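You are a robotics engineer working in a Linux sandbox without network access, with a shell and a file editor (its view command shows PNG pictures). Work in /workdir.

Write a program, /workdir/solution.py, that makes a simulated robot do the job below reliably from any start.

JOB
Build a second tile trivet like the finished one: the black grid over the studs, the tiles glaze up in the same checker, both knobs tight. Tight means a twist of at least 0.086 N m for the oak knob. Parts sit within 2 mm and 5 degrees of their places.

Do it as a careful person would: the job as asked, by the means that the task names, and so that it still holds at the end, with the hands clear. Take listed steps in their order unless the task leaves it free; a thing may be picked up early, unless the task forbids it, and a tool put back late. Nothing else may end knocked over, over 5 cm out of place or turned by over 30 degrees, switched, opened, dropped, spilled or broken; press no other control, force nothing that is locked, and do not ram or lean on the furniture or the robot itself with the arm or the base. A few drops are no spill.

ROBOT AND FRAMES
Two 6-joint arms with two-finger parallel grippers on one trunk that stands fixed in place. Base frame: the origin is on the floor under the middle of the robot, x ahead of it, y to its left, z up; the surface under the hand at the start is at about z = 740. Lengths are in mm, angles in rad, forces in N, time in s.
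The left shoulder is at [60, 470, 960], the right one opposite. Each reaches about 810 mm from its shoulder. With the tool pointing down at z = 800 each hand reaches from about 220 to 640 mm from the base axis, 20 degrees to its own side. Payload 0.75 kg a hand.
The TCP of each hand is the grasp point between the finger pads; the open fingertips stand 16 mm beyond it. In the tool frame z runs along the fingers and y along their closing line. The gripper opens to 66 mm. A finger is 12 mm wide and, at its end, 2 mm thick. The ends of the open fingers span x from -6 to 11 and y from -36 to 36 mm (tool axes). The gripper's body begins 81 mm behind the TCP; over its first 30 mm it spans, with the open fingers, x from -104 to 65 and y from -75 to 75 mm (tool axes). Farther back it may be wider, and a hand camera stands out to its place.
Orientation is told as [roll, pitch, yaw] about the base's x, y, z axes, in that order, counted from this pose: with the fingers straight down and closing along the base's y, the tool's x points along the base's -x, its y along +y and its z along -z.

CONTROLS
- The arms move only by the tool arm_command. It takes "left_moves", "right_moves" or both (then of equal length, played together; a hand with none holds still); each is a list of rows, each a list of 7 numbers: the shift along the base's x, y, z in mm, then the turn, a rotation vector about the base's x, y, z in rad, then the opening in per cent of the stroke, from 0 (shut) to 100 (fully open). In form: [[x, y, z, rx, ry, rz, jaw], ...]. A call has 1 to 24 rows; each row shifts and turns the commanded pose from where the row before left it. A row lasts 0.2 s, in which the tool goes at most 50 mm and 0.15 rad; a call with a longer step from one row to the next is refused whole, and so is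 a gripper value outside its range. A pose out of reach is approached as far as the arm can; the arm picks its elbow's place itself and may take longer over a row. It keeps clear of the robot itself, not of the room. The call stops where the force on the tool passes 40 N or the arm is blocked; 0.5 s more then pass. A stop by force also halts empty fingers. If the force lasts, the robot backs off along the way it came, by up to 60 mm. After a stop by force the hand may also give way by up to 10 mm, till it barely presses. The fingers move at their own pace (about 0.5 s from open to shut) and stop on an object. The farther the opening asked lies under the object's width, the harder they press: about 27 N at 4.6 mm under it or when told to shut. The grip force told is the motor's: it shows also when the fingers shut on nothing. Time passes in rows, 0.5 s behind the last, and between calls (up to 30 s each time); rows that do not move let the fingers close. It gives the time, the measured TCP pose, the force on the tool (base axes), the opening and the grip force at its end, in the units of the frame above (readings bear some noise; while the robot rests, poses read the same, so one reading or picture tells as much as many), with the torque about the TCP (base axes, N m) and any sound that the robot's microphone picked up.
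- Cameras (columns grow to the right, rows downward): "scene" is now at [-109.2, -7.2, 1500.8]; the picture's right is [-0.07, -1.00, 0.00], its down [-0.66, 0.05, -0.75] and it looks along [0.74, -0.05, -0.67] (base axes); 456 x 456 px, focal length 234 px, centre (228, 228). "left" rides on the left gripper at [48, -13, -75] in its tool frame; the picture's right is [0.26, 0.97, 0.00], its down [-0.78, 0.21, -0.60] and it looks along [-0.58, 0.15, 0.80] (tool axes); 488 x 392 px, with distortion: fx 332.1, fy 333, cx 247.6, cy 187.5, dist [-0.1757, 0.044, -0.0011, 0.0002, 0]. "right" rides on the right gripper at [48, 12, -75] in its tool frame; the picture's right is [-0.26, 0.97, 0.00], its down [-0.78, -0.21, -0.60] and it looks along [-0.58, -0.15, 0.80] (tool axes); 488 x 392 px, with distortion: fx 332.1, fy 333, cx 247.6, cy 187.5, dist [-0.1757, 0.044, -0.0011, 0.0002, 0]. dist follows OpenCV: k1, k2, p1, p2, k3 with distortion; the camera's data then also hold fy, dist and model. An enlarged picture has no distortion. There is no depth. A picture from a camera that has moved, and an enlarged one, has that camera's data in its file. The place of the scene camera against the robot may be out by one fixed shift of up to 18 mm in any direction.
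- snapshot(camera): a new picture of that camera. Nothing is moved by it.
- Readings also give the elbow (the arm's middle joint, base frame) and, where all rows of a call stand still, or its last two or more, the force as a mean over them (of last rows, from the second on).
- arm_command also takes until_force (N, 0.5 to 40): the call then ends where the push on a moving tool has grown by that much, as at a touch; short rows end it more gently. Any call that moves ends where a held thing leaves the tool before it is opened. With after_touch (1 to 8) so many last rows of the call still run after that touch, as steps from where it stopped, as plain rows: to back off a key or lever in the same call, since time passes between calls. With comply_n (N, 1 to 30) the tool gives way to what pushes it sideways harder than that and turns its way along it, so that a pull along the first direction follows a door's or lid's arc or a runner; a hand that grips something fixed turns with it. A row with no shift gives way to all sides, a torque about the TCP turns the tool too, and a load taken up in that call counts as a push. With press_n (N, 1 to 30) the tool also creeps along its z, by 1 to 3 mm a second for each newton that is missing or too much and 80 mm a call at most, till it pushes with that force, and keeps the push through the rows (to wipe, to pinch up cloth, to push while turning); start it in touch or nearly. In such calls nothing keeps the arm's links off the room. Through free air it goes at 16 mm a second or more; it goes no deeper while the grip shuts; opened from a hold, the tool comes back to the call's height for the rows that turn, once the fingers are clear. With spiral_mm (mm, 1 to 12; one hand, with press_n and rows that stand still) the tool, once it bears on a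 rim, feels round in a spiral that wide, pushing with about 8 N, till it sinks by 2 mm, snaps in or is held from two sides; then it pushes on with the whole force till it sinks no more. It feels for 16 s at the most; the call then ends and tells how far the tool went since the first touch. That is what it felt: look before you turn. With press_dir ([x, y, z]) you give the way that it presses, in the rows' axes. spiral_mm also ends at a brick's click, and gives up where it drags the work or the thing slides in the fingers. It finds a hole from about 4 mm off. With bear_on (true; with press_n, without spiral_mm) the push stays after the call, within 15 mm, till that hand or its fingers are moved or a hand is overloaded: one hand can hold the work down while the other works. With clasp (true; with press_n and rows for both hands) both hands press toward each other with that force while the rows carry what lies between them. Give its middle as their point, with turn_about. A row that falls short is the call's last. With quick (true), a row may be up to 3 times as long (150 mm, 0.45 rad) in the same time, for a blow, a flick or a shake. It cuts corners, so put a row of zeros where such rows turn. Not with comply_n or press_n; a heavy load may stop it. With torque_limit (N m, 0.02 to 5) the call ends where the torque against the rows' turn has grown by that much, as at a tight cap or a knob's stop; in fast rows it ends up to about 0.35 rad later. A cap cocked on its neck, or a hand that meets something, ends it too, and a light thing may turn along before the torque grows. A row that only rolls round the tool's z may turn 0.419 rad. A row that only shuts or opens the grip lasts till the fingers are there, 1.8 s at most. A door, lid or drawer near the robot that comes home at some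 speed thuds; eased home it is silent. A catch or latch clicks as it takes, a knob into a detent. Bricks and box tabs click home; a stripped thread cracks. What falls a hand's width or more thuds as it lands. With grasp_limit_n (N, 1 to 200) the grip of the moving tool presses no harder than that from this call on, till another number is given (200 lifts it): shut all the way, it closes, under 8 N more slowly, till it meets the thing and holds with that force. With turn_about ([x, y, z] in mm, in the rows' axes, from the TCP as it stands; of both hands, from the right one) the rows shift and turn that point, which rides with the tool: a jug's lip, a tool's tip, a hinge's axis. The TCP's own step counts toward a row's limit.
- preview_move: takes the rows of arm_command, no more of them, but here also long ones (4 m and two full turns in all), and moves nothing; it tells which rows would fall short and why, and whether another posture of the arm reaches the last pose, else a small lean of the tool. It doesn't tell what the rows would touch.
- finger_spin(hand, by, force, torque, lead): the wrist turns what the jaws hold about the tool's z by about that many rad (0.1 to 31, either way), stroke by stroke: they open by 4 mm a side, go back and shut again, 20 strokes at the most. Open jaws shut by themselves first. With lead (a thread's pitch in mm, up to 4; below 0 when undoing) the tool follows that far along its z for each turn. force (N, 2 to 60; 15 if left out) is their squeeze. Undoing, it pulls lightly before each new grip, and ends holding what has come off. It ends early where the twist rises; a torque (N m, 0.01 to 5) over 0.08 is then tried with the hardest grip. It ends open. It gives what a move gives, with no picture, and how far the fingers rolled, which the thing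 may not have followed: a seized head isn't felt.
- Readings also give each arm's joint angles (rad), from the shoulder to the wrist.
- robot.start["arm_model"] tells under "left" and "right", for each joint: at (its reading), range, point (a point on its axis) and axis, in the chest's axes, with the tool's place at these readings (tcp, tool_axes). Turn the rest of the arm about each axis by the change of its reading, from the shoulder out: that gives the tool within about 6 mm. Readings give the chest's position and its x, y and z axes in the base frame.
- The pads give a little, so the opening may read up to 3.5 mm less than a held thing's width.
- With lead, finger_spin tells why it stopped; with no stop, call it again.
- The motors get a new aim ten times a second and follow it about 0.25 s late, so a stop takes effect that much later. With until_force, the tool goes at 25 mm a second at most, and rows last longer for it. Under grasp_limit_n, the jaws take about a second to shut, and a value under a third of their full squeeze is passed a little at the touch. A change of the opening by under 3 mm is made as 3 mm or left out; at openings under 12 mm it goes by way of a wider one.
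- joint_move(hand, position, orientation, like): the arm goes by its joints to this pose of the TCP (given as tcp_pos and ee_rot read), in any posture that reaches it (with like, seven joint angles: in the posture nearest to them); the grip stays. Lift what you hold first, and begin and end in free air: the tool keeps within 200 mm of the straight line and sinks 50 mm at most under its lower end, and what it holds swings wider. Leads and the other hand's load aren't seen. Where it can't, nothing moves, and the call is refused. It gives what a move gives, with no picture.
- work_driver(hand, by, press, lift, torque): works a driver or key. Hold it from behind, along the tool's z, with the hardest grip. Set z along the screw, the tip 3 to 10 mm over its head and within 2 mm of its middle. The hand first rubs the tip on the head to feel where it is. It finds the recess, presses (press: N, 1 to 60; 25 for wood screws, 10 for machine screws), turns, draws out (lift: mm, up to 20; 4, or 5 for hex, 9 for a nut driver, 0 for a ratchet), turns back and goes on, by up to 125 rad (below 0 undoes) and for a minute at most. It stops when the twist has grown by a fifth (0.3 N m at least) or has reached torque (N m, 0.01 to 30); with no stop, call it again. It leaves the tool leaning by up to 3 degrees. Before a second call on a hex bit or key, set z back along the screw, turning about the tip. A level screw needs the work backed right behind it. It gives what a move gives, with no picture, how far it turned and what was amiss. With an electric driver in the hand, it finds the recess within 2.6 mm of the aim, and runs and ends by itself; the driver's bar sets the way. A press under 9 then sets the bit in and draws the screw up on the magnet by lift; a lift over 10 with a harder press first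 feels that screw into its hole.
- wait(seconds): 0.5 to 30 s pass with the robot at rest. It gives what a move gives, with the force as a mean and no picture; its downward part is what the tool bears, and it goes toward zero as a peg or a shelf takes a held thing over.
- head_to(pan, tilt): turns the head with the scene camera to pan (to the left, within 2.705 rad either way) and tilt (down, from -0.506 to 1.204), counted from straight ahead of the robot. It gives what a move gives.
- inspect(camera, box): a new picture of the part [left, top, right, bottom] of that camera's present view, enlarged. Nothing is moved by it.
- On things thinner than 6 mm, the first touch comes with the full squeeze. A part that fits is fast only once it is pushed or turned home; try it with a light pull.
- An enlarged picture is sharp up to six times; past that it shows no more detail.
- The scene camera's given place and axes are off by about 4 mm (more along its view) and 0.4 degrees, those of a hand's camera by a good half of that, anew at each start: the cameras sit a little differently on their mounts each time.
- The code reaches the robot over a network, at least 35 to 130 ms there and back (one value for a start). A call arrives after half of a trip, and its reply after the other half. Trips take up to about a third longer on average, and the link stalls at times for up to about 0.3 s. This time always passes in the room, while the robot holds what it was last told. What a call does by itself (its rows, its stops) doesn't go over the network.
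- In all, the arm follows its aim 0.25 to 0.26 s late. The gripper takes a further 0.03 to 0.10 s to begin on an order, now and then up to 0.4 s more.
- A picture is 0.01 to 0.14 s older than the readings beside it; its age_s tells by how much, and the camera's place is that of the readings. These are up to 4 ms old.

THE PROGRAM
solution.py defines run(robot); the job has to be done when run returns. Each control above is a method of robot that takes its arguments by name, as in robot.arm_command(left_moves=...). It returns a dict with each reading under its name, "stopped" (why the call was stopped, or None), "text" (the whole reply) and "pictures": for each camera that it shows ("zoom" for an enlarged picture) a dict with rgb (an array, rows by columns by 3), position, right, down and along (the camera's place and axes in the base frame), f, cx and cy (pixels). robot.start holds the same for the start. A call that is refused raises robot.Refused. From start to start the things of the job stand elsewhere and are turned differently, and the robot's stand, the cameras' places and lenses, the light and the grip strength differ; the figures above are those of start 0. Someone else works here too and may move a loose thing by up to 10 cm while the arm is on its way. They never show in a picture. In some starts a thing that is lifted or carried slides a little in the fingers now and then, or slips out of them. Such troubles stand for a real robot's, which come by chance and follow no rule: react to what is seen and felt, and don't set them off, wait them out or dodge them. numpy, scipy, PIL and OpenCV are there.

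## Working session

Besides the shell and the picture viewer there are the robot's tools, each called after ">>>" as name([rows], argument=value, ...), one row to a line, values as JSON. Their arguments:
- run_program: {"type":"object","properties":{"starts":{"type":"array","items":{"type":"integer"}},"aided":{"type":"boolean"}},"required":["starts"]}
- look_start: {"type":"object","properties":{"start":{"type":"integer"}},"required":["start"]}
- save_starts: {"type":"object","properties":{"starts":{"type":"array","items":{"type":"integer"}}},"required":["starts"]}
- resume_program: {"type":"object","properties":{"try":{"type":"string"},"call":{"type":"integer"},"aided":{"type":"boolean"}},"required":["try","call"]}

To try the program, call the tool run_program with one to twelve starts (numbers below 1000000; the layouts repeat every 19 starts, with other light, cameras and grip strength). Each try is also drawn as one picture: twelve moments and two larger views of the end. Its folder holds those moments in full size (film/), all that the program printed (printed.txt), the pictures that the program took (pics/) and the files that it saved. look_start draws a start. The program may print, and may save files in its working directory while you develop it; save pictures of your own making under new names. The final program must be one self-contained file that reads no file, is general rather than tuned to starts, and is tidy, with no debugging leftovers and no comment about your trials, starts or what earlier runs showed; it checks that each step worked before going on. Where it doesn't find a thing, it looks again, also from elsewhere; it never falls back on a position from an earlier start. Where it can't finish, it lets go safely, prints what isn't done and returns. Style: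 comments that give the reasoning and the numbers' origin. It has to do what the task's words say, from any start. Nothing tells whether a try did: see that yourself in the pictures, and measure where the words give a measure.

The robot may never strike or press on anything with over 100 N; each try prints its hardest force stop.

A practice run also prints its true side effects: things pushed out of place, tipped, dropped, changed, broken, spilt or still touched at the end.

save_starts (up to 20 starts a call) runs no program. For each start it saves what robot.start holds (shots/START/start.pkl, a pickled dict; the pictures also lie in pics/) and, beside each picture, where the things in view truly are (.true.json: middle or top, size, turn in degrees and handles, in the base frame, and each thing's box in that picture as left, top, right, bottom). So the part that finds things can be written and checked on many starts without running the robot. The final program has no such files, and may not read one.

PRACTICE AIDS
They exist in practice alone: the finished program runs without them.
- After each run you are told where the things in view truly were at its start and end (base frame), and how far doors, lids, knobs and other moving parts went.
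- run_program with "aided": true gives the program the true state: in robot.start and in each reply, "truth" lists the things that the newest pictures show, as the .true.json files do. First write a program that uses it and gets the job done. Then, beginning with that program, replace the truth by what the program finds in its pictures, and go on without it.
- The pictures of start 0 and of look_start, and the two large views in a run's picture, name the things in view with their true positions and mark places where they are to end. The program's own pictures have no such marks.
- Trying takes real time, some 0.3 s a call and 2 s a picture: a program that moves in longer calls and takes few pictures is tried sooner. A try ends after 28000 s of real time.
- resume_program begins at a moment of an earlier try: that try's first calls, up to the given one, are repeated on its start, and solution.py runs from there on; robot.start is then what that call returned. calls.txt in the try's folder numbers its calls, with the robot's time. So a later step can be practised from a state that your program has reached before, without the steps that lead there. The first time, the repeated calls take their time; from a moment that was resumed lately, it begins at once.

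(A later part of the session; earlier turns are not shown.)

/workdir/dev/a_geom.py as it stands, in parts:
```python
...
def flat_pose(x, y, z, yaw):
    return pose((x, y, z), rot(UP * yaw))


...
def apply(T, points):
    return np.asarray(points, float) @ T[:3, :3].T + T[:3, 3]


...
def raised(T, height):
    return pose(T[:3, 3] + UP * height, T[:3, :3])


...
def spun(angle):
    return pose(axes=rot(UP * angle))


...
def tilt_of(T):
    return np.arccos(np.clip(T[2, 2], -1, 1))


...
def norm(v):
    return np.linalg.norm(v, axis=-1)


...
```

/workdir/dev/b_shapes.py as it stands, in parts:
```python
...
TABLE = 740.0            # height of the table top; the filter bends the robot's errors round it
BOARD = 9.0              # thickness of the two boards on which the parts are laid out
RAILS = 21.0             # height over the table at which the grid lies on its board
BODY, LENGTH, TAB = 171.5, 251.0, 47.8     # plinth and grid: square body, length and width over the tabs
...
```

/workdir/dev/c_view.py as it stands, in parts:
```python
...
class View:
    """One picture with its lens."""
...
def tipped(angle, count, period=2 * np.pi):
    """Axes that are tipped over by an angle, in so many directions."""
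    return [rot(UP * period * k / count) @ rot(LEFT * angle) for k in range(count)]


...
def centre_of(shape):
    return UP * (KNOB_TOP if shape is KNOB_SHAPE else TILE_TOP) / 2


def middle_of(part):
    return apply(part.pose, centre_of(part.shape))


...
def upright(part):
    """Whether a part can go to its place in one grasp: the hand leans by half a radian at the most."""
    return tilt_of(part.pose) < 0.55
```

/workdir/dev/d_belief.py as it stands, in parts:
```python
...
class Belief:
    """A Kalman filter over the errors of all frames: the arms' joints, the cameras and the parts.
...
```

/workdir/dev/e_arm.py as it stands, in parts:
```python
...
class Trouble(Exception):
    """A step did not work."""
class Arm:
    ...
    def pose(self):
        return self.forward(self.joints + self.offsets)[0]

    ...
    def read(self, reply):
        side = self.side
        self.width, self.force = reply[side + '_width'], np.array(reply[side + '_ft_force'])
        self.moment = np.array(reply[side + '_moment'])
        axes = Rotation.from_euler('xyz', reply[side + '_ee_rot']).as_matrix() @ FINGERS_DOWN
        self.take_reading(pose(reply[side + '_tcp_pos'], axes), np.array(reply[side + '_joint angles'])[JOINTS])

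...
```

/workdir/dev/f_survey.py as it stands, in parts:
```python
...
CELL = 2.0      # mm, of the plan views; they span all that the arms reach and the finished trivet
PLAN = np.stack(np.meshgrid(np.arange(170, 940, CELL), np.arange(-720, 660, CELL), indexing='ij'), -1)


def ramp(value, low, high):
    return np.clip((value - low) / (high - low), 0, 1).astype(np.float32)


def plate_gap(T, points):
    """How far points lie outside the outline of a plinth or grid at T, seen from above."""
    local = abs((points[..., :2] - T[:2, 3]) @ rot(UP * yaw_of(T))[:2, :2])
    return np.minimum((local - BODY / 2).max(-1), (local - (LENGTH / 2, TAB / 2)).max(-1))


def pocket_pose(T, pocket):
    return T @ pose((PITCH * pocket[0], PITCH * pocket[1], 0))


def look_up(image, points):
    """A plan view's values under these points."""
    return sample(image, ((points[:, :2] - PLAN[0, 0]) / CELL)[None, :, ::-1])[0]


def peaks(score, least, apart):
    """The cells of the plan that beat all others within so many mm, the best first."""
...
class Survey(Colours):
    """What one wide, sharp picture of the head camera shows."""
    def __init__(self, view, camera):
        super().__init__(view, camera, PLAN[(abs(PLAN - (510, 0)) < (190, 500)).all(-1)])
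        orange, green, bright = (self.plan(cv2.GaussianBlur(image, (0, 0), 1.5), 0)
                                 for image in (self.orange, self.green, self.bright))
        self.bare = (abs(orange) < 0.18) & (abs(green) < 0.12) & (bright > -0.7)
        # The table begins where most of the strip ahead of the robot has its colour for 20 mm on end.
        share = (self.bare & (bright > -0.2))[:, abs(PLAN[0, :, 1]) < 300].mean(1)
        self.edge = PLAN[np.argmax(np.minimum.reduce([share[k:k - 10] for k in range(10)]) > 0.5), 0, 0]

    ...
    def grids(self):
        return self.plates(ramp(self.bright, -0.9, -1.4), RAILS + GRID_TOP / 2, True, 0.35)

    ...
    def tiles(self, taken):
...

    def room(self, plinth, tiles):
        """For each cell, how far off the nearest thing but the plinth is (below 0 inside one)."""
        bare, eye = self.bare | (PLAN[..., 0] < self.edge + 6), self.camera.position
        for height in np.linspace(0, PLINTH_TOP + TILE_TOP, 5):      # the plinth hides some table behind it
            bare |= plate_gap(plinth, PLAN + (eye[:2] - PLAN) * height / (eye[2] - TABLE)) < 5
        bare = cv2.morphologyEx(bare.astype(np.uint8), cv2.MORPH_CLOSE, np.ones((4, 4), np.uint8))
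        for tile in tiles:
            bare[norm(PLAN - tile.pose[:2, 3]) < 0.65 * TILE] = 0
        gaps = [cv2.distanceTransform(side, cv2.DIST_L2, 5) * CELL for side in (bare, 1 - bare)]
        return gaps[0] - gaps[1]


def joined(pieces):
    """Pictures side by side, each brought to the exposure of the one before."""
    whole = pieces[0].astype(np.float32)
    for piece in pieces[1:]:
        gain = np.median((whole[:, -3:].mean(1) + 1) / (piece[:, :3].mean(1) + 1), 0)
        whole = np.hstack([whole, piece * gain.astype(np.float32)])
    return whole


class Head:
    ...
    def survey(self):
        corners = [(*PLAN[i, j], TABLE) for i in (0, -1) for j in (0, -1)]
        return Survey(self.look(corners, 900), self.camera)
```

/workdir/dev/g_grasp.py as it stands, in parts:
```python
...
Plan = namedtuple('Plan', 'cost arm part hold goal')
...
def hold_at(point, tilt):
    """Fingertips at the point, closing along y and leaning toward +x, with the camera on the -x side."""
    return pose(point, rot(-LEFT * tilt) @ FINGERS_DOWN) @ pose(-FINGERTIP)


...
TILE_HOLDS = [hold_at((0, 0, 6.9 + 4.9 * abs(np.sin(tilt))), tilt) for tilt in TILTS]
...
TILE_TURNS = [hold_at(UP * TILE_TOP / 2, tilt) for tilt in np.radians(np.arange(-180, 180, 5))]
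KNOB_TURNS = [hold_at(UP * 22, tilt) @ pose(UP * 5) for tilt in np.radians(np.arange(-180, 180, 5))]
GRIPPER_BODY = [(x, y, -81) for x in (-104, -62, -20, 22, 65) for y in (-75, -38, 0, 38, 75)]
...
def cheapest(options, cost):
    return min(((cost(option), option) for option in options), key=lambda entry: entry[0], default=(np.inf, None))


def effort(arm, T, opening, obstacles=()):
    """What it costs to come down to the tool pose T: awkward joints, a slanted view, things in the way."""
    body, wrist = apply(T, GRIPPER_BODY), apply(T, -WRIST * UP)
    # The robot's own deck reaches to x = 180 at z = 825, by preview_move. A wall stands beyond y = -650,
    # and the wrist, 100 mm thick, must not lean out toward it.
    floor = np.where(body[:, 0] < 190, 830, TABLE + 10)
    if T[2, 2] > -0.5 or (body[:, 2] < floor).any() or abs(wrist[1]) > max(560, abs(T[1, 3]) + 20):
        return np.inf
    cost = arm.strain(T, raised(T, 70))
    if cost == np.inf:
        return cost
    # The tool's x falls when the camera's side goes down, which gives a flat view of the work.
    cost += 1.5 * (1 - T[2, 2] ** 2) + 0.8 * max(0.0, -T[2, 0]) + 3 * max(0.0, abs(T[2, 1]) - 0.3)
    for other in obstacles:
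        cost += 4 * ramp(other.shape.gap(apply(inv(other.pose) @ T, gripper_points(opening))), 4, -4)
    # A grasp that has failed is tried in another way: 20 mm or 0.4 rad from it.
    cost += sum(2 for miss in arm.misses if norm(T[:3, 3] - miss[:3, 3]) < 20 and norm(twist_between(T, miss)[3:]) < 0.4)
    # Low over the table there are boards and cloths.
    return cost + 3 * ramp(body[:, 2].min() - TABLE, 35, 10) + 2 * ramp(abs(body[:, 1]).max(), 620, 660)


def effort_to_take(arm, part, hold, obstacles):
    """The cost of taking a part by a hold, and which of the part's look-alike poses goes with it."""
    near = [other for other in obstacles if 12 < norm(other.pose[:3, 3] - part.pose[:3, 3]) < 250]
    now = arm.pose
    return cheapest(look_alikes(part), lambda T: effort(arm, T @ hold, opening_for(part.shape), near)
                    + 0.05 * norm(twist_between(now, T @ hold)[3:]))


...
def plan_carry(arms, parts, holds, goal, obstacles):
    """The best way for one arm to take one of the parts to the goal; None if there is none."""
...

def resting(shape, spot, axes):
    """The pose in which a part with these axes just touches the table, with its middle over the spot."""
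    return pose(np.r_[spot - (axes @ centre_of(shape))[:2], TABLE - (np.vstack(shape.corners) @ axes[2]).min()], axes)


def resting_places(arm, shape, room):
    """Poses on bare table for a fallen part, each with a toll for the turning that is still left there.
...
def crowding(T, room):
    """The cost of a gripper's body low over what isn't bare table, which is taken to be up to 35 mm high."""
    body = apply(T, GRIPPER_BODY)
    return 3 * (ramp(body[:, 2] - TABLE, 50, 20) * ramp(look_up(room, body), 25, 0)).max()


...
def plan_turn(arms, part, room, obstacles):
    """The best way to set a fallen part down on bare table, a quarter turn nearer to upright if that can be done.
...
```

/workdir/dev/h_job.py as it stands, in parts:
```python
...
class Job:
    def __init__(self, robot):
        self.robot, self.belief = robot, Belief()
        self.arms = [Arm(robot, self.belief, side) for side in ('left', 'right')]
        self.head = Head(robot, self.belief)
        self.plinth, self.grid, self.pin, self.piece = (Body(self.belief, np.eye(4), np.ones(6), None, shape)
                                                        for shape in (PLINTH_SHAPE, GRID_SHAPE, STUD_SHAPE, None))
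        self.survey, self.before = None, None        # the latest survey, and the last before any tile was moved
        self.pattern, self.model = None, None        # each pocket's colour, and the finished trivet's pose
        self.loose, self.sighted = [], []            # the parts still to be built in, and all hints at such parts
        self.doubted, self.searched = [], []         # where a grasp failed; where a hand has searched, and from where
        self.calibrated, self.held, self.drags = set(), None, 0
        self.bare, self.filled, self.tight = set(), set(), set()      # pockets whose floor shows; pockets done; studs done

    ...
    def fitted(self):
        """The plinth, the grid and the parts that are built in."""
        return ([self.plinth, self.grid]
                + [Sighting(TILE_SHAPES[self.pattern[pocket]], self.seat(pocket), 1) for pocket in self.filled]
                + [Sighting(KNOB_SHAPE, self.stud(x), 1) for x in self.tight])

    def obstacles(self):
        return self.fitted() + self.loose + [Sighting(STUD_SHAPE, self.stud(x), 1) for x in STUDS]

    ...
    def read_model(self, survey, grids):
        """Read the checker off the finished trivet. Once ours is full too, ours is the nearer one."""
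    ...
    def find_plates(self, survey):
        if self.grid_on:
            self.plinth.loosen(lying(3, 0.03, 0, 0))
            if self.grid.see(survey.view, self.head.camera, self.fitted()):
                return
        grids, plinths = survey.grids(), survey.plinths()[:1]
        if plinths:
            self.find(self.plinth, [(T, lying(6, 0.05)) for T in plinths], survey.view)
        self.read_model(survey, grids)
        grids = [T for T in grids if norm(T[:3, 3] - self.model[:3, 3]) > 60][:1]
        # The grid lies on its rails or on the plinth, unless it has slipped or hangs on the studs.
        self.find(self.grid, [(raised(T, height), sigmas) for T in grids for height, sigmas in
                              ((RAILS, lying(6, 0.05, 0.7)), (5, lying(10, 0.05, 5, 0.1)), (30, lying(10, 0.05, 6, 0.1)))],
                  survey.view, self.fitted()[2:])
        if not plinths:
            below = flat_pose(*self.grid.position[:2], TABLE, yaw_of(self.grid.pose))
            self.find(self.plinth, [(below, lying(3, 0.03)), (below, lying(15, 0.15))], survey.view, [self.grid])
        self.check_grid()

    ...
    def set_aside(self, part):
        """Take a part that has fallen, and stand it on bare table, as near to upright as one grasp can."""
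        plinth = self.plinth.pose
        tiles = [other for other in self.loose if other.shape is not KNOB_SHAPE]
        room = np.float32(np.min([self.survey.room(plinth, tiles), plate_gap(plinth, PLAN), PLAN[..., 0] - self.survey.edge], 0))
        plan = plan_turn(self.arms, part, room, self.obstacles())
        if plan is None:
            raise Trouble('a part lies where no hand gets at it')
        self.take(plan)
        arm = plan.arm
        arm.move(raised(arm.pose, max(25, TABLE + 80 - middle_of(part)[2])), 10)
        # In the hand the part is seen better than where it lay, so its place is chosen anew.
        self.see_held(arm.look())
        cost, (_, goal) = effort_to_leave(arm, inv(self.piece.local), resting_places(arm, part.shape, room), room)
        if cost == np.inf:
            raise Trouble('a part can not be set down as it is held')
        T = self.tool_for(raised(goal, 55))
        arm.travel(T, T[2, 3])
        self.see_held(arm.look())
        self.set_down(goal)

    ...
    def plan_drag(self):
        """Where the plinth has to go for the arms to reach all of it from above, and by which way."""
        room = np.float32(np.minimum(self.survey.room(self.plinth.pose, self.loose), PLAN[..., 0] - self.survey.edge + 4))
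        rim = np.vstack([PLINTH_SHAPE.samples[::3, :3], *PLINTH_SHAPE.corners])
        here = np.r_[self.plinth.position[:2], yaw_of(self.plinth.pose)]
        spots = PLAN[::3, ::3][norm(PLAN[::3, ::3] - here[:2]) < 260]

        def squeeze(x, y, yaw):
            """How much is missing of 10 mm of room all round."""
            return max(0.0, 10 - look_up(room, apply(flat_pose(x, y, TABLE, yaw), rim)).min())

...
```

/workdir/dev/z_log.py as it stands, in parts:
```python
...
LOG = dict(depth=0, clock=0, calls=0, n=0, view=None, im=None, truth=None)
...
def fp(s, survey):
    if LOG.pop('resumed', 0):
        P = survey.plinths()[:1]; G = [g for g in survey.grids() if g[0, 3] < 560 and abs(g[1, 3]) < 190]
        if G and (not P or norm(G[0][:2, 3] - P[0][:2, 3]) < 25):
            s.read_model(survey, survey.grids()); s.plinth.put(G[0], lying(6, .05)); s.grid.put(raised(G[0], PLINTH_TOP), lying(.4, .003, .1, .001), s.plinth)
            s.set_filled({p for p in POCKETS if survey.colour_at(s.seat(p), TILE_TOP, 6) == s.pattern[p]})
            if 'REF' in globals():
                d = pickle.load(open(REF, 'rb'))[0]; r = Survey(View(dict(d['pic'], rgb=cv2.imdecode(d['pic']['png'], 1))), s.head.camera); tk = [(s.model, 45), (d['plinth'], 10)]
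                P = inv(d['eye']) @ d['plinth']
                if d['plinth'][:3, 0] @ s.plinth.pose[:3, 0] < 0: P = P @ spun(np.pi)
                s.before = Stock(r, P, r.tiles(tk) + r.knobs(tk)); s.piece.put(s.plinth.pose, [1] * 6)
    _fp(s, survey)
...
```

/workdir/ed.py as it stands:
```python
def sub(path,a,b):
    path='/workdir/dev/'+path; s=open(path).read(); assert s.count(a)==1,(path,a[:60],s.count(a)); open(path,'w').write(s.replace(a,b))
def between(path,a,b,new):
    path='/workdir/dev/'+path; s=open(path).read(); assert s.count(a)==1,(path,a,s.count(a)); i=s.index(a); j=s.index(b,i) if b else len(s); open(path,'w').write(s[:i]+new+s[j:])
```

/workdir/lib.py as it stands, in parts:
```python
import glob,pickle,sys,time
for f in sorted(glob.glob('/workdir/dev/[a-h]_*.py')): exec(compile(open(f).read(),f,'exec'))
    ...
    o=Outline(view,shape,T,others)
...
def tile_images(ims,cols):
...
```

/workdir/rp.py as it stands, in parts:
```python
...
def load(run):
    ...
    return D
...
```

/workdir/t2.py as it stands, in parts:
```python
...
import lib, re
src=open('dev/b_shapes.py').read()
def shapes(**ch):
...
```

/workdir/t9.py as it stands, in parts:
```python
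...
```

```bash
cd /workdir; cat > t22.py <<'E'
from lib import *
from multiprocessing import Pool
class Rb: start=pickle.load(open('shots/0/start.pkl','rb'))
B=Belief(); arms=[Arm(Rb,B,s) for s in('left','right')]
def room_for(px):
    bare=(PLAN[...,0]>px-95)&(plate_gap(flat_pose(px,0,0,QUARTER),PLAN)>0)
    for (x,y,a,b) in((440,270,125,125),(410,-300,110,150),(640,480,90,90),(620,-480,70,70),(720,0,110,130)): bare&=~(abs(PLAN-(x,y))<(a,b)).all(-1)
    bare=bare.astype(np.uint8); g=[cv2.distanceTransform(s,cv2.DIST_L2,5)*CELL for s in(bare,1-bare)]; return np.float32(g[0]-g[1])
def one(k):
    rng=np.random.default_rng(k); px=rng.uniform(320,400); room=room_for(px)
    shape,tilt=[(TILE_SHAPES['green'],QUARTER),(TILE_SHAPES['green'],np.pi),(KNOB_SHAPE,1.24),(KNOB_SHAPE,2.95)][k%4]
    spot=np.array([rng.uniform(px-70,520),rng.uniform(-500,400)]); T=resting(shape,spot,rot(UP*rng.uniform(0,6.3))@rot(LEFT*tilt))
    P=flat_pose(px,0,TABLE,QUARTER); g=plate_gap(P,spot)
    if g<25: T=raised(T,34)
    elif look_up(room,spot[None])[0]<0: T=raised(T,9)
    part=Sighting(shape,T,1); out=f"{k%4} {spot.round()} g{g:.0f}"
    for _ in range(4):
        t=time.time(); p=plan_turn(arms,part,room,[Sighting(PLINTH_SHAPE,P,1)])
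        if not p: out+=' NONE'; break
        tl=tilt_of(p.goal); out+=f" | {p.arm.side[0]} c{p.cost:.1f} t{np.degrees(tl):.0f} {p.goal[:2,3].round()} {time.time()-t:.0f}s"
        if tl<0.8: break
        new=(QUARTER if shape is not KNOB_SHAPE else 1.24) if tl<2.5 else tilt
        y=p.goal[:3,1]; s=np.sign(np.cross(UP,p.goal[:3,2])@y)
        part=Sighting(shape,resting(shape,middle_of(Sighting(shape,p.goal,1))[:2],rot(y*s*(new-tl))@p.goal[:3,:3]),1)
    return out
if __name__=='__main__':
    for px in(318,400):
        G=flat_pose(px,0,760,QUARTER)
        print(px,[round(p.cost,1) if p else None for p in(plan_carry(arms,[Sighting(TILE_SHAPES['green'],flat_pose(400,250,749,.3),1)],TILE_HOLDS,pocket_pose(G,q),[]) for q in sorted(POCKETS))])
    for xy in((278,-497),(391,-572),(477,-572),(296,-363),(526,-439)):
        p=plan_carry(arms,[Sighting(KNOB_SHAPE,flat_pose(*xy,740,0),1)],[SPINNING_HOLD],flat_pose(340,-107,766,0),[]); print(xy,p and round(p.cost,1),end='; ')
    print()
    for r in sorted(Pool(8).map(one,range(48))): print(r)
E
nproc; OMP_NUM_THREADS=1 timeout 500 python t22.py
```

```text
2
318 [np.float64(1.2), np.float64(0.7), np.float64(0.7), np.float64(0.6), np.float64(0.4), np.float64(0.3), np.float64(0.3), np.float64(0.2), np.float64(0.1)]
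400 [None, np.float64(1.4), np.float64(0.9), np.float64(1.4), np.float64(0.7), np.float64(0.4), np.float64(0.7), np.float64(0.3), np.float64(0.2)]
(278, -497) 0.5; (391, -572) 1.1; (477, -572) 1.0; (296, -363) 0.3; (526, -439) 0.1; 
0 [ 327. -135.] g9 | r c2.0 t40 [ 436. -514.] 11s
0 [ 360. -463.] g338 | r c1.9 t40 [ 436. -514.] 7s
0 [ 387. -390.] g265 | r c3.9 t40 [ 418. -592.] 7s
0 [ 392. -415.] g290 | r c2.1 t40 [ 436. -514.] 10s
0 [ 410. -161.] g53 | r c2.0 t40 [ 439. -515.] 9s
0 [ 507. -330.] g204 | r c2.2 t40 [ 436. -514.] 10s
0 [ 517. -213.] g127 | r c2.0 t40 [ 436. -514.] 10s
0 [366. 304.] g179 | l c2.6 t40 [408. 618.] 6s
0 [375.  17.] g-57 | l c2.0 t40 [408. 618.] 14s
0 [425. 379.] g253 | l c1.9 t40 [440. 460.] 10s
0 [455. 348.] g222 | l c2.0 t40 [440. 460.] 9s
0 [497. 189.] g85 | l c2.3 t40 [408. 618.] 9s
1 [ 263. -305.] g180 | r c10.5 t96 [ 418. -589.] 6s | r c4.5 t40 [ 418. -592.] 6s
1 [ 448. -438.] g312 | r c9.6 t96 [ 418. -589.] 7s | r c4.5 t40 [ 418. -592.] 7s
1 [ 475. -387.] g261 | r c9.6 t96 [ 418. -589.] 7s | r c4.5 t40 [ 418. -592.] 5s
1 [ 509. -370.] g245 | r c9.0 t96 [ 418. -589.] 7s | r c4.5 t40 [ 418. -592.] 6s
1 [350.   2.] g-48 | r c8.3 t96 [ 418. -589.] 9s | r c4.5 t40 [ 418. -592.] 7s
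1 [377.  43.] g-43 | l c8.2 t96 [408. 615.] 9s | l c4.5 t40 [432. 540.] 6s
1 [389. -33.] g-21 | r c8.3 t96 [ 418. -589.] 10s | r c4.5 t40 [ 418. -592.] 5s
1 [414. 187.] g62 | l c9.6 t96 [432. 537.] 5s | l c4.5 t40 [432. 540.] 5s
1 [419. 317.] g192 | l c8.4 t96 [432. 537.] 6s | l c4.5 t40 [432. 540.] 8s
1 [438. 139.] g32 | l c10.6 t96 [432. 537.] 5s | l c4.5 t40 [432. 540.] 8s
1 [481. -36.] g10 | r c8.4 t96 [ 418. -589.] 8s | r c4.5 t40 [ 418. -592.] 6s
1 [491. 230.] g104 | l c9.6 t96 [432. 537.] 6s | l c4.5 t40 [432. 540.] 7s
2 [ 327. -420.] g295 | r c2.0 t6 [ 436. -516.] 9s
2 [ 338. -255.] g129 | r c3.1 t6 [ 418. -594.] 8s
2 [ 343. -439.] g314 | r c1.7 t6 [ 436. -516.] 10s
2 [ 371. -168.] g42 | r c1.5 t6 [ 436. -516.] 9s
2 [ 377. -417.] g291 | r c2.2 t6 [ 436. -516.] 10s
2 [ 453. -247.] g122 | r c1.8 t6 [ 418. -594.] 9s
2 [ 486. -282.] g156 | r c1.8 t6 [ 437. -517.] 10s
2 [345. 233.] g107 | l c1.5 t6 [432. 542.] 10s
2 [347. 148.] g23 | l c1.5 t6 [440. 462.] 14s
2 [367. 246.] g120 | l c1.5 t6 [432. 542.] 10s
2 [390. 132.] g7 | l c1.9 t6 [432. 542.] 10s
2 [403. 273.] g147 | l c1.5 t6 [440. 462.] 11s
3 [ 312. -482.] g356 | r c8.4 t96 [ 418. -580.] 7s | r c6.5 t96 [ 436. -502.] 3s | r c5.3 t6 [ 418. -594.] 3s
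3 [ 373. -391.] g265 | r c8.6 t96 [ 418. -580.] 10s | r c6.5 t96 [ 436. -502.] 5s | r c5.3 t6 [ 418. -594.] 6s
3 [ 414. -378.] g252 | r c7.9 t96 [ 418. -580.] 9s | r c6.5 t96 [ 436. -502.] 4s | r c5.3 t6 [ 418. -594.] 3s
3 [ 443. -384.] g259 | r c7.9 t96 [ 418. -580.] 9s | r c6.5 t96 [ 436. -502.] 6s | r c5.3 t6 [ 418. -594.] 7s
3 [ 480. -190.] g81 | r c8.6 t96 [ 418. -580.] 9s | r c6.5 t96 [ 436. -502.] 5s | r c5.3 t6 [ 418. -594.] 7s
3 [ 502. -254.] g128 | r c8.9 t96 [ 418. -580.] 8s | r c6.5 t96 [ 436. -502.] 6s | r c5.3 t6 [ 418. -594.] 7s
3 [319. 221.] g96 | l c8.9 t96 [429. 475.] 8s | l c1.5 t6 [432. 542.] 10s
3 [336. 105.] g20 | l c7.9 t96 [443. 533.] 11s | l c6.4 t6 [432. 542.] 7s
3 [388. 342.] g216 | l c7.8 t96 [432. 528.] 9s | l c6.5 t96 [432. 528.] 7s | l c6.5 t96 [432. 528.] 6s | l c6.5 t96 [432. 528.] 5s
3 [390.  41.] g-26 | l c7.9 t96 [432. 528.] 12s | l c6.5 t96 [432. 528.] 6s | l c6.5 t96 [432. 528.] 6s | l c6.5 t96 [432. 528.] 6s
3 [468. -81.] g3 | l c8.6 t96 [432. 528.] 6s | l c6.5 t96 [432. 528.] 2s | l c6.5 t96 [432. 528.] 2s | l c6.5 t96 [432. 528.] 1s
3 [497. 198.] g103 | l c7.9 t96 [432. 528.] 9s | l c6.5 t96 [432. 528.] 6s | l c6.5 t96 [432. 528.] 6s | l c6.5 t96 [432. 528.] 6s
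```

```bash
cd /workdir; python - <<'E'
from ed import *
between('g_grasp.py','def resting_places(','def crowding(','''def resting_places(arm, shape, room):
    """Poses on bare table for a fallen part, each with a toll for the turning that is still left there.

    Any part tips the last 0.1 rad by itself, and a tile falls flat from 0.7 rad.
    """
    def next_grasp(T):
        return min(8, *(effort(arm, T @ spun(turn) @ hold_at(centre_of(shape), tilt), OPEN)
                        for turn in (0, np.pi) for tilt in (-1.0, 1.0)))

    score = (400 + np.minimum(room, 70) - 0.3 * abs(norm(PLAN - arm.pivots[1, :2]) - 380)
             - 0.1 * abs(PLAN[..., 1]) - 100 * ramp(abs(PLAN[..., 1]), 480, 600))
    tolls = [(0, 0.1), (5, QUARTER + 0.1), (16, np.pi)] + ([] if shape is KNOB_SHAPE else [(1, 0.7)])
    places = [(toll, resting(shape, PLAN[cell], axes)) for cell in peaks(score * (room > 40), 0, 80)[:3]
              for toll, tilt in tolls for side in (-1, 1) for axes in tipped(side * tilt, 8)]
    return [(toll + (next_grasp(T) if abs(T[2, 2]) < 0.5 else 0), T) for toll, T in places]


''')
E
sed -i 's/Pool(8).map(one,range(48))/Pool(2).map(one,[k for k in range(48) if k%2])/' t22.py; OMP_NUM_THREADS=1 timeout 560 python t22.py | tail -24
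```

```text
1 [ 263. -305.] g180 | r c16.4 t180 [ 588. -284.] 2s | r c16.6 t180 [ 588. -284.] 2s | r c16.6 t180 [ 588. -284.] 2s | r c16.6 t180 [ 588. -284.] 2s
1 [ 448. -438.] g312 | r c16.1 t180 [ 436. -518.] 2s | r c16.1 t180 [ 436. -518.] 2s | r c16.1 t180 [ 436. -518.] 2s | r c16.1 t180 [ 436. -518.] 2s
1 [ 475. -387.] g261 | r c16.1 t180 [ 436. -518.] 2s | r c16.1 t180 [ 436. -518.] 2s | r c16.1 t180 [ 436. -518.] 2s | r c16.1 t180 [ 436. -518.] 2s
1 [ 509. -370.] g245 | r c16.3 t180 [ 588. -284.] 2s | r c16.6 t180 [ 588. -284.] 2s | r c16.6 t180 [ 588. -284.] 2s | r c16.6 t180 [ 588. -284.] 2s
1 [350.   2.] g-48 | l c8.8 t96 [365. 467.] 2s | l c2.2 t40 [440. 460.] 2s
1 [377.  43.] g-43 | l c8.5 t96 [365. 465.] 2s | l c2.2 t40 [440. 460.] 2s
1 [389. -33.] g-21 | l c8.8 t96 [435. 469.] 2s | l c2.0 t40 [440. 460.] 2s
1 [414. 187.] g62 | l c10.8 t96 [365. 469.] 1s | l c2.2 t40 [440. 460.] 2s
1 [419. 317.] g192 | l c9.0 t96 [365. 469.] 2s | l c2.2 t40 [440. 460.] 2s
1 [438. 139.] g32 | l c13.5 t96 [365. 469.] 2s | l c2.2 t40 [440. 460.] 2s
1 [481. -36.] g10 | l c8.8 t96 [365. 469.] 2s | l c2.2 t40 [440. 460.] 2s
1 [491. 230.] g104 | l c10.3 t96 [365. 465.] 1s | l c2.2 t40 [440. 460.] 2s
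3 [ 312. -482.] g356 | r c16.3 t180 [ 436. -518.] 3s | r c16.2 t180 [ 436. -518.] 2s | r c16.2 t180 [ 436. -518.] 2s | r c16.2 t180 [ 436. -518.] 2s
3 [ 373. -391.] g265 | r c13.1 t96 [ 588. -268.] 2s | r c1.7 t6 [ 436. -516.] 2s
3 [ 414. -378.] g252 | r c12.9 t96 [ 588. -268.] 2s | r c1.8 t6 [ 587. -283.] 2s
3 [ 443. -384.] g259 | r c14.1 t96 [ 588. -268.] 2s | r c1.7 t6 [ 436. -516.] 2s
3 [ 480. -190.] g81 | r c16.2 t180 [ 436. -518.] 2s | r c16.2 t180 [ 436. -518.] 2s | r c16.2 t180 [ 436. -518.] 2s | r c16.2 t180 [ 436. -518.] 2s
3 [ 502. -254.] g128 | r c16.4 t180 [ 588. -284.] 2s | r c16.5 t180 [ 588. -284.] 2s | r c16.5 t180 [ 588. -284.] 2s | r c16.5 t180 [ 588. -284.] 2s
3 [319. 221.] g96 | l c9.3 t96 [429. 475.] 2s | l c1.5 t6 [273. 155.] 2s
3 [336. 105.] g20 | l c8.0 t96 [440. 480.] 2s | l c1.4 t6 [361. 459.] 2s
3 [388. 342.] g216 | l c9.4 t96 [429. 453.] 2s | l c1.5 t6 [440. 462.] 2s
3 [390.  41.] g-26 | l c8.4 t96 [429. 475.] 3s | l c1.5 t6 [440. 462.] 2s
3 [468. -81.] g3 | l c9.3 t96 [371. 475.] 2s | l c1.7 t6 [361. 465.] 2s
3 [497. 198.] g103 | l c8.7 t96 [371. 475.] 2s | l c1.7 t6 [361. 465.] 2s
```

```bash
cd /workdir; python - <<'E'
from ed import *
H='h_job.py'; G='g_grasp.py'; F='f_survey.py'
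sub(F,'''        # The table begins where''','''        self.board = (abs(orange - 0.4) < 0.22) & (abs(green + 0.15) < 0.15) & (bright > -0.7)
        # The table begins where''')
between(F,'    def room(self, plinth, tiles):','def joined(','''    def room(self, surface, plinth, parts):
        """For each cell, how far a surface goes on round it (below 0 off it). The plinth counts as part of it."""
        free, eye = surface | (PLAN[..., 0] < self.edge + 6), self.camera.position
        for height in np.linspace(0, PLINTH_TOP + TILE_TOP, 5):      # the plinth hides some table behind it
            free |= plate_gap(plinth, PLAN + (eye[:2] - PLAN) * height / (eye[2] - TABLE)) < 5
        free = cv2.morphologyEx(free.astype(np.uint8), cv2.MORPH_CLOSE, np.ones((4, 4), np.uint8))
        for part in parts:
            free[norm(PLAN - middle_of(part)[:2]) < 0.65 * part.shape.narrowest] = 0
        gaps = [cv2.distanceTransform(side, cv2.DIST_L2, 5) * CELL for side in (free, 1 - free)]
        return np.float32(np.minimum(gaps[0] - gaps[1], PLAN[..., 0] - self.edge + 4))

    def ground(self, plinth, parts):
        """Where a part could be set down."""
        table, board, either = (np.float32(np.minimum(self.room(surface, plinth, parts), plate_gap(plinth, PLAN)))
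                                for surface in (self.bare, self.board, self.bare | self.board))
        return Ground(TABLE + BOARD * (board > table), np.maximum(table, board), either)


''')
sub(F,'''PLAN = np.stack(np.meshgrid(np.arange(170, 940, CELL), np.arange(-720, 660, CELL), indexing='ij'), -1)
''','''PLAN = np.stack(np.meshgrid(np.arange(170, 940, CELL), np.arange(-720, 660, CELL), indexing='ij'), -1)
Ground = namedtuple('Ground', 'height level clear')     # plans: the surface's height; how far it is level, and free of things
''')
sub(H,"room = np.float32(np.minimum(self.survey.room(self.plinth.pose, self.loose), PLAN[..., 0] - self.survey.edge + 4))","room = self.survey.room(self.survey.bare, self.plinth.pose, self.loose)")
between(H,'''        """Take a part that has fallen''','''        if plan is None:
            raise Trouble('a part lies where''','''        """Take a part that has fallen, and stand it on a free spot, as near to upright as one grasp can."""
        ground = self.survey.ground(self.plinth.pose, self.loose)
        plan = plan_turn(self.arms, part, ground, self.obstacles())
''')
sub(H,"resting_places(arm, part.shape, room), room)","resting_places(arm, part.shape, ground), ground)")
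between(G,'def resting(shape',None,'''def resting(shape, spot, height, axes):
    """The pose in which a part with these axes just touches a surface, with its middle over the spot."""
    return pose(np.r_[spot - (axes @ centre_of(shape))[:2], height - (np.vstack(shape.corners) @ axes[2]).min()], axes)


def resting_places(arm, shape, ground):
    """Poses on the table or a board for a fallen part, each with a toll for the turning that is still left there.

    Any part tips the last 0.1 rad by itself, and a tile falls flat from 0.7 rad.
    """
    def next_grasp(T):
        return min(8, *(effort(arm, T @ spun(turn) @ hold_at(centre_of(shape), tilt), OPEN)
                        for turn in (0, np.pi) for tilt in (-1.0, 1.0)))

    # The hand leans best some 380 mm from the shoulder, with room round it, and away from the wall.
    score = (400 + np.minimum(ground.clear, 70) - 0.3 * abs(norm(PLAN - arm.pivots[1, :2]) - 380)
             - 0.1 * abs(PLAN[..., 1]) - 100 * ramp(abs(PLAN[..., 1]), 420, 600))
    tolls = [(0, 0.1), (5, QUARTER + 0.1), (16, np.pi)] + ([] if shape is KNOB_SHAPE else [(1, 0.7)])
    places = [(toll, resting(shape, PLAN[cell], ground.height[cell], axes))
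              for cell in peaks(score * (ground.level > 40), 0, 80)[:3]
              for toll, tilt in tolls for side in (-1, 1) for axes in tipped(side * tilt, 8)]
    return [(toll + (next_grasp(T) if abs(T[2, 2]) < 0.5 else 0), T) for toll, T in places]


def crowding(T, ground):
    """The cost of a gripper's body low over other things, which are taken to be up to 35 mm high."""
    body = apply(T, GRIPPER_BODY)
    return 3 * (ramp(body[:, 2] - TABLE, 50, 20) * ramp(look_up(ground.clear, body), 25, 0)).max()


def effort_to_leave(arm, hold, places, ground):
    """The cost of the best of these places for a part in this hold, and that place."""
    return cheapest(places, lambda place: place[0] + effort(arm, place[1] @ hold, OPEN) + crowding(place[1] @ hold, ground))


def plan_turn(arms, part, ground, obstacles):
    """The best way to set a fallen part down on a free spot, a quarter turn nearer to upright if that can be done.

    The hand takes it leaning one way and leaves it leaning the other.
    """
    best = Plan(30.0, *[None] * 4)
    holds = KNOB_TURNS if part.shape is KNOB_SHAPE else TILE_HOLDS if upright(part) else TILE_TURNS
    for arm in arms:
        places = resting_places(arm, part.shape, ground)
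        for hold in holds:
            take, start = effort_to_take(arm, part, hold, obstacles)
            if take < best.cost:
                take += crowding(start @ hold, ground)
                put, place = effort_to_leave(arm, hold, [place for place in places if take + place[0] < best.cost], ground)
                if take + put < best.cost:
                    best = Plan(take + put, arm, part._replace(pose=start), hold, place[1])
    return best if best.arm else None


''')
sub(G,"floor = np.where(body[:, 0] < 190, 830, TABLE + 10)","floor = np.where(body[:, 0] < 190, 830, TABLE + BOARD + 6)")
sub(G,"3 * ramp(body[:, 2].min() - TABLE, 35, 10)","3 * ramp(body[:, 2].min() - TABLE, 40, 15)")
E
grep -n "def load\|def survey" -A12 t9.py t10.py t8.py 2>/dev/null | head -40; ls runs/008_start0 | head; cat dev/x_look.py; cat dev/x_drop.py | head -40
```

```text
calls.txt
film
film.png
log.pkl
pics
printed.txt
solution.py

def _run(robot):
    job = Job(robot); job.take_stock(); s = job.survey; data = []
    job.set_filled({p for p in POCKETS if job.check_tile(job.head.look(job.plinth_corners(), 1400) if p == min(POCKETS) else LOG['view'], job.head.camera, p)[0]} if 0 else job.filled)
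    P = s.changes(job.complete, job.fitted()[2:]); say(np.round(P))
    for arm in job.arms:
        for point in P:
            if cheapest(job.arms, lambda arm: norm(point - arm.pivots[1]))[1] is arm:
                for turn in (0, 1.0):
                    job.use(arm); job.face(arm, point, 200, turn, steep=True); v = arm.look()
                    data.append(dict(pic=keep(v), free=np.packbits(v.free), eye=arm.camera.pose, point=point, turn=turn, truth=LOG['truth'], others=[(name(o.shape), o.pose) for o in job.fitted()]))
    pickle.dump(dict(looks=data, pic=keep(s.view), eye=job.head.camera.pose, plinth=job.plinth.pose), open('looks.pkl', 'wb'))

def _run(robot):
    job = Job(robot); rng = np.random.default_rng(int(robot.start['left_tcp_pos'][0] * 10) + SEED); data = []
    def stock():
        try: job.take_stock()
        except Trouble: pass
        data.append(dict(pic=keep(job.survey.view), eye=job.head.camera.pose, truth=LOG['truth'], plinth=job.plinth.pose, model=job.model, pattern=job.pattern, filled=job.filled))
        data[-1]['truth'] = robot.snapshot(camera='scene')['truth']
        pickle.dump(data, open('drops.pkl', 'wb'))
    stock()
    for k in range(3): job.set_tile(*job.next_tile())
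    stock()
    for k in range(8):
        try:
            parts = [p for p in job.loose if upright(p) and plate_gap(job.plinth.pose, p.pose[:3, 3]) > 30 and (p.shape is KNOB_SHAPE) == (k >= 6)]
            part = parts[rng.integers(len(parts))]
            goal = job.plinth.pose @ pose((rng.uniform(-130, 130), rng.choice([-1, 1]) * rng.uniform(40, 110), 20))
            if goal[0, 3] < job.survey.edge + 70: goal[0, 3] += 150
            holds = KNOB_HOLDS if part.shape is KNOB_SHAPE else TILE_HOLDS
            def choose(ps):
                p = plan_carry(job.arms, ps, holds, goal, job.fitted() + job.loose) or plan_carry(job.arms, ps, holds, raised(ps[0].pose, 10), [])
                if p is None: raise Trouble('reach')
                return p
            plan = job.take_piece([part], choose); arm = plan.arm
            arm.move(raised(arm.pose, 30), 10); T = job.tool_for(raised(plan.goal, 45)); arm.travel(T, T[2, 3])
            for s in rng.permutation([-1, 1]):
                T2 = T @ pose(axes=rot(LEFT * s * rng.uniform(0.3, 0.75)))
                if T2[2, 2] < -0.7 and arm.strain(T2) < 2: arm.move(T2); break
            job.release(20)
        except Trouble: job.let_go()
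        stock()
SEED = 0
```

```bash
cd /workdir; ls runs/*/drops.pkl; cat > t23.py <<'E'
from lib import *
class Cam:
    def __init__(s,T): s.pose=T; s.position=T[:3,3]
def surveys():
    for f in sorted(glob.glob('runs/*/drops.pkl')):
        D=pickle.load(open(f,'rb')); d=D[min(3,len(D)-1)]
        yield f,d,Survey(View(dict(d['pic'],rgb=cv2.imdecode(d['pic']['png'],1))),Cam(d['eye']))
if __name__=='__main__':
    ims=[]
    for f,d,s in surveys():
        g=s.ground(d['plinth'],s.tiles([(d['model'],45),(d['plinth'],10)]))
        im=s.plan(s.view.colour,0).clip(0,255).astype(np.uint8)[...,::-1].copy()
        im[(g.level>40)&(g.height>TABLE)]=(0,0,255); im[(g.level>40)&(g.height==TABLE)]=(255,0,0); im[abs(g.clear)<2]=(0,255,0)
        ims.append(im[::-1,::-1].copy())
    cv2.imwrite('/tmp/m.png',cv2.resize(tile_images(ims[:12],3),None,fx=.7,fy=.7,interpolation=cv2.INTER_AREA))
E
OMP_NUM_THREADS=1 python t23.py
```

```text
runs/027_start22/drops.pkl
runs/028_start4/drops.pkl
```

View /tmp/m.png

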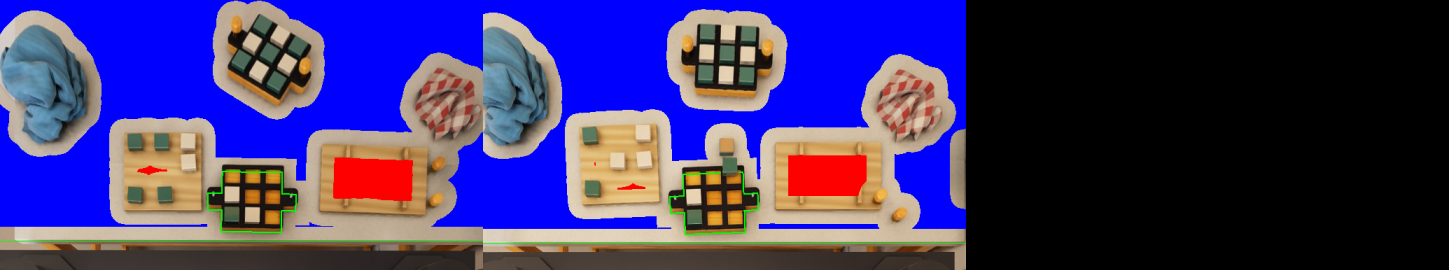

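```bash
cd /workdir; python - <<'E'
from ed import *
H='h_job.py'; G='g_grasp.py'; F='f_survey.py'
between(F,'    def ground(self','def joined(','''    def ground(self, plinth, rack, parts):
        """Where a part could be set down. Rails of the board's colour run under the grid's first pose, the rack."""
        rails = (abs(abs((PLAN - rack[:2, 3]) @ rack[:2, 0]) - RAIL_X) < 12) & (plate_gap(rack, PLAN) < 25)
        table, board, either = (np.float32(np.minimum(self.room(surface & ~rails, plinth, parts), plate_gap(plinth, PLAN)))
                                for surface in (self.bare, self.board, self.bare | self.board))
        return Ground(TABLE + BOARD * (board > table), np.maximum(table, board), either)


''')
sub('b_shapes.py',"RAILS = 21.0             # height over the table at which the grid lies on its board","RAILS, RAIL_X = 21.0, 73.0     # the two rails on the grid's board: their top over the table, and half their distance")
sub(H,"self.survey.ground(self.plinth.pose, self.loose)","self.survey.ground(self.plinth.pose, self.before.rack, self.loose)")
E
grep -n "Stock\|self.before" dev/h_job.py dev/z_log.py | cut -c1-190; python - <<'E'
import json,glob,numpy as np
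for s in range(0,19,2):
    d=json.load(open(glob.glob(f'/workdir/shots/{s}/pics/*scene*.true.json')[0])); d=d if isinstance(d,list) else d.get('things',d)
    g=[t for t in d if t['name']=='black tile grid'][0]; b=[t for t in d if t['name']=='grid board'][0]; print(g['centre'],g['yaw'],b['centre'],b['yaw'],b['size'])
E
```

```text
dev/h_job.py:7:Stock = namedtuple('Stock', 'survey plinth loose')      # the plinth's pose is in the head camera's frame
dev/h_job.py:27:        self.survey, self.before = None, None        # the latest survey, and the last before any tile was moved
dev/h_job.py:132:            self.before = self.before or Stock(survey, inv(self.head.camera.pose) @ self.plinth.pose, list(self.loose))
dev/h_job.py:181:        shift = self.head.camera.pose @ self.before.plinth @ inv(self.plinth.pose)
dev/h_job.py:183:        return places + [(0.15 + norm(point - self.piece.position) / 1500 + 0.4 * close_to(point, self.before.loose, 25), point)
dev/h_job.py:184:                         for point in self.survey.changes(self.before.survey, shift, self.fitted()[2:] + self.loose)]
dev/h_job.py:376:        ground = self.survey.ground(self.plinth.pose, self.before.rack, self.loose)
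dev/z_log.py:90:                s.before = Stock(r, P, r.tiles(tk) + r.knobs(tk)); s.piece.put(s.plinth.pose, [1] * 6)
[435.0, -271.0, 764.0] -88.0 [435.0, -271.0, 750.0] -88.0 [300.0, 190.0, 21.0]
[385.0, -376.0, 764.0] -89.0 [385.0, -376.0, 750.0] -89.0 [300.0, 190.0, 21.0]
[433.0, -329.0, 764.0] -90.0 [433.0, -329.0, 750.0] -90.0 [300.0, 190.0, 21.0]
[416.0, -273.0, 764.0] -94.0 [416.0, -273.0, 750.0] -94.0 [300.0, 190.0, 21.0]
[421.0, -251.0, 764.0] -89.0 [421.0, -251.0, 750.0] -89.0 [300.0, 190.0, 21.0]
[416.0, -195.0, 764.0] -87.0 [416.0, -195.0, 750.0] -87.0 [300.0, 190.0, 21.0]
[446.0, -226.0, 764.0] -94.0 [446.0, -226.0, 750.0] -94.0 [300.0, 190.0, 21.0]
[415.0, -290.0, 764.0] -90.0 [415.0, -290.0, 750.0] -90.0 [300.0, 190.0, 21.0]
[419.0, -247.0, 764.0] -79.0 [419.0, -247.0, 750.0] -79.0 [300.0, 190.0, 21.0]
[376.0, -298.0, 764.0] -93.0 [376.0, -298.0, 750.0] -93.0 [300.0, 190.0, 21.0]
```

```bash
cd /workdir; python - <<'E'
from ed import *
H='h_job.py'
sub(H,"self.before.rack","self.rack")
sub(H,"        self.pattern, self.model = None, None ","        self.rack = None                             # the grid's pose when it was first seen\n        self.pattern, self.model = None, None ")
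sub(H,'''                  survey.view, self.fitted()[2:])
''','''                  survey.view, self.fitted()[2:])
        if self.rack is None:
            self.rack = self.grid.pose
''')
sub('z_log.py',"            s.read_model(survey, survey.grids());","            s.rack = next((flat_pose(*t['centre'], np.radians(t['yaw'])) for t in LOG['truth'] or [] if t['name'] == 'grid board'), G[0]); s.read_model(survey, survey.grids());")
E
python - <<'E'
import re
s=open('/workdir/t22.py').read()
s=s[:s.index('def room_for')]+'''from t23 import surveys
GR=[]
for f,d,sv in surveys():
    rack=[flat_pose(*t['centre'],np.radians(t['yaw'])) for t in d['truth'] if t['name']=='grid board'][0]
    GR.append((sv.ground(d['plinth'],rack,sv.tiles([(d['model'],45),(d['plinth'],10)])),d['plinth'],sv))
'''+s[s.index('def one'):]
s=s.replace("px=rng.uniform(320,400); room=room_for(px)","room,P,sv=GR[(k//4)%2]; px=P[0,3]").replace("T=resting(shape,spot,rot(","T=resting(shape,spot,look_up(np.float32(room.height),spot[None])[0],rot(").replace("P=flat_pose(px,0,TABLE,QUARTER); ","").replace("    elif look_up(room,spot[None])[0]<0: T=raised(T,9)\n","").replace("[:2],rot(y*s","[:2],look_up(np.float32(room.height),p.goal[None,:2,3])[0],rot(y*s").replace("[k for k in range(48) if k%2]","range(48)")
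s=s.replace("    for r in sorted(","""    ims=[]
    for g,_,sv in GR:
        im=sv.plan(sv.view.colour,0).clip(0,255).astype(np.uint8)[...,::-1].copy(); im[(g.level>40)&(g.height>TABLE)]=(0,0,255); ims.append(im[::-1,::-1].copy())
    cv2.imwrite('/tmp/m.png',tile_images(ims,2))
    for r in sorted(""")
open('/workdir/t22.py','w').write(s)
E
OMP_NUM_THREADS=1 timeout 560 python t22.py | tail -48 | cut -c1-150
```

```text
0 [ 316. -268.] g139 | r c2.0 t40 [ 412. -324.] 2s
0 [ 330. -142.] g14 | r c1.9 t40 [ 412. -324.] 3s
0 [ 367. -135.] g-17 | r c2.0 t40 [ 434. -394.] 2s
0 [ 421. -112.] g-26 | r c2.4 t40 [ 434. -402.] 2s
0 [ 437. -257.] g70 | r c2.1 t40 [ 434. -394.] 2s
0 [328.  15.] g-11 | l c2.0 t40 [427. 365.] 2s
0 [346. 352.] g228 | l c1.9 t40 [401. 237.] 2s
0 [353. -85.] g-16 | r c2.3 t40 [ 492. -330.] 2s
0 [366. 389.] g324 | l c2.2 t40 [424. 358.] 2s
0 [458. 124.] g70 | l c2.6 t40 [424. 366.] 2s
0 [486. 296.] g167 | l c2.0 t40 [395. 231.] 2s
0 [507. -40.] g62 | r c6.8 t96 [ 412. -321.] 2s | r c2.0 t40 [ 412. -324.] 3s
1 [ 328. -500.] g314 | r c8.5 t96 [ 434. -391.] 1s | r c2.0 t40 [ 434. -394.] 2s
1 [ 485. -355.] g167 | r c8.3 t96 [ 434. -391.] 2s | r c2.0 t40 [ 434. -394.] 2s
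1 [ 490. -242.] g94 | r c9.9 t96 [ 434. -391.] 2s | r c2.0 t40 [ 434. -394.] 2s
1 [300. -44.] g-26 | r c8.0 t96 [ 412. -321.] 2s | r c2.0 t40 [ 412. -324.] 3s
1 [393.  12.] g-13 | l c8.5 t96 [429. 367.] 2s | l c2.0 t40 [427. 365.] 2s
1 [409. 355.] g291 | l c10.3 t96 [424. 369.] 1s | l c2.0 t40 [424. 358.] 2s
1 [421. -24.] g-24 | r c7.9 t96 [ 412. -321.] 2s | r c2.0 t40 [ 412. -324.] 3s
1 [451.  96.] g11 | l c8.0 t96 [403. 239.] 2s | l c1.9 t40 [395. 231.] 2s
1 [469.  45.] g27 | l c12.1 t96 [391. 234.] 2s | l c2.0 t40 [401. 237.] 3s
1 [475. 227.] g101 | l c9.5 t96 [391. 234.] 2s | l c2.0 t40 [401. 237.] 2s
1 [489. 270.] g141 | l c9.8 t96 [391. 234.] 2s | l c2.0 t40 [401. 237.] 2s
1 [510. 191.] g128 | l c10.3 t96 [424. 369.] 1s | l c2.0 t40 [424. 358.] 2s
2 [ 343. -114.] g-4 | r c1.7 t6 [ 491. -325.] 3s
2 [ 351. -231.] g45 | r c1.5 t6 [ 434. -396.] 2s
2 [ 373. -321.] g194 | r c1.5 t6 [ 492. -328.] 3s
2 [ 401. -275.] g150 | r c1.5 t6 [ 412. -326.] 3s
2 [ 404. -289.] g102 | r c1.5 t6 [ 434. -400.] 2s
2 [ 413. -191.] g66 | r c1.4 t6 [ 412. -326.] 3s
2 [ 468. -105.] g22 | r c1.7 t6 [ 434. -396.] 3s
2 [ 481. -175.] g92 | r c1.6 t6 [ 412. -326.] 3s
2 [ 498. -430.] g309 | r c1.4 t6 [ 412. -326.] 2s
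2 [ 510. -313.] g128 | r c1.5 t6 [ 434. -396.] 3s
2 [293. 285.] g219 | l c1.7 t6 [424. 360.] 2s
2 [383. 146.] g81 | l c1.8 t6 [424. 360.] 2s
3 [ 311. -287.] g102 | r c8.0 t96 [ 434. -382.] 2s | r c1.4 t6 [ 434. -396.] 3s
3 [ 441. -461.] g273 | r c8.0 t96 [ 434. -414.] 2s | r c1.4 t6 [ 434. -396.] 2s
3 [ 451. -218.] g68 | r c8.7 t96 [ 434. -414.] 2s | r c1.4 t6 [ 434. -396.] 2s
3 [ 498. -439.] g317 | r c7.9 t96 [ 412. -312.] 2s | r c1.5 t6 [ 412. -326.] 2s
3 [321. -51.] g-45 | r c7.9 t96 [ 434. -382.] 3s | r c1.4 t6 [ 434. -396.] 2s
3 [369. -87.] g-59 | r c7.9 t96 [ 434. -382.] 3s | r c1.4 t6 [ 434. -396.] 2s
3 [388. 333.] g269 | l c8.3 t96 [424. 378.] 2s | l c1.5 t6 [424. 360.] 2s
3 [404. -15.] g-40 | l c8.0 t96 [409. 245.] 3s | l c1.5 t6 [316. 272.] 2s
3 [433. 307.] g180 | l c8.2 t96 [409. 245.] 2s | l c1.5 t6 [316. 272.] 2s
3 [449.  77.] g8 | l c8.0 t96 [409. 245.] 3s | l c1.5 t6 [316. 272.] 3s
3 [449. 234.] g107 | l c8.6 t96 [387. 223.] 2s | l c1.5 t6 [397. 233.] 2s
3 [460. 178.] g85 | l c8.6 t96 [409. 245.] 3s | l c1.5 t6 [316. 272.] 2s
```

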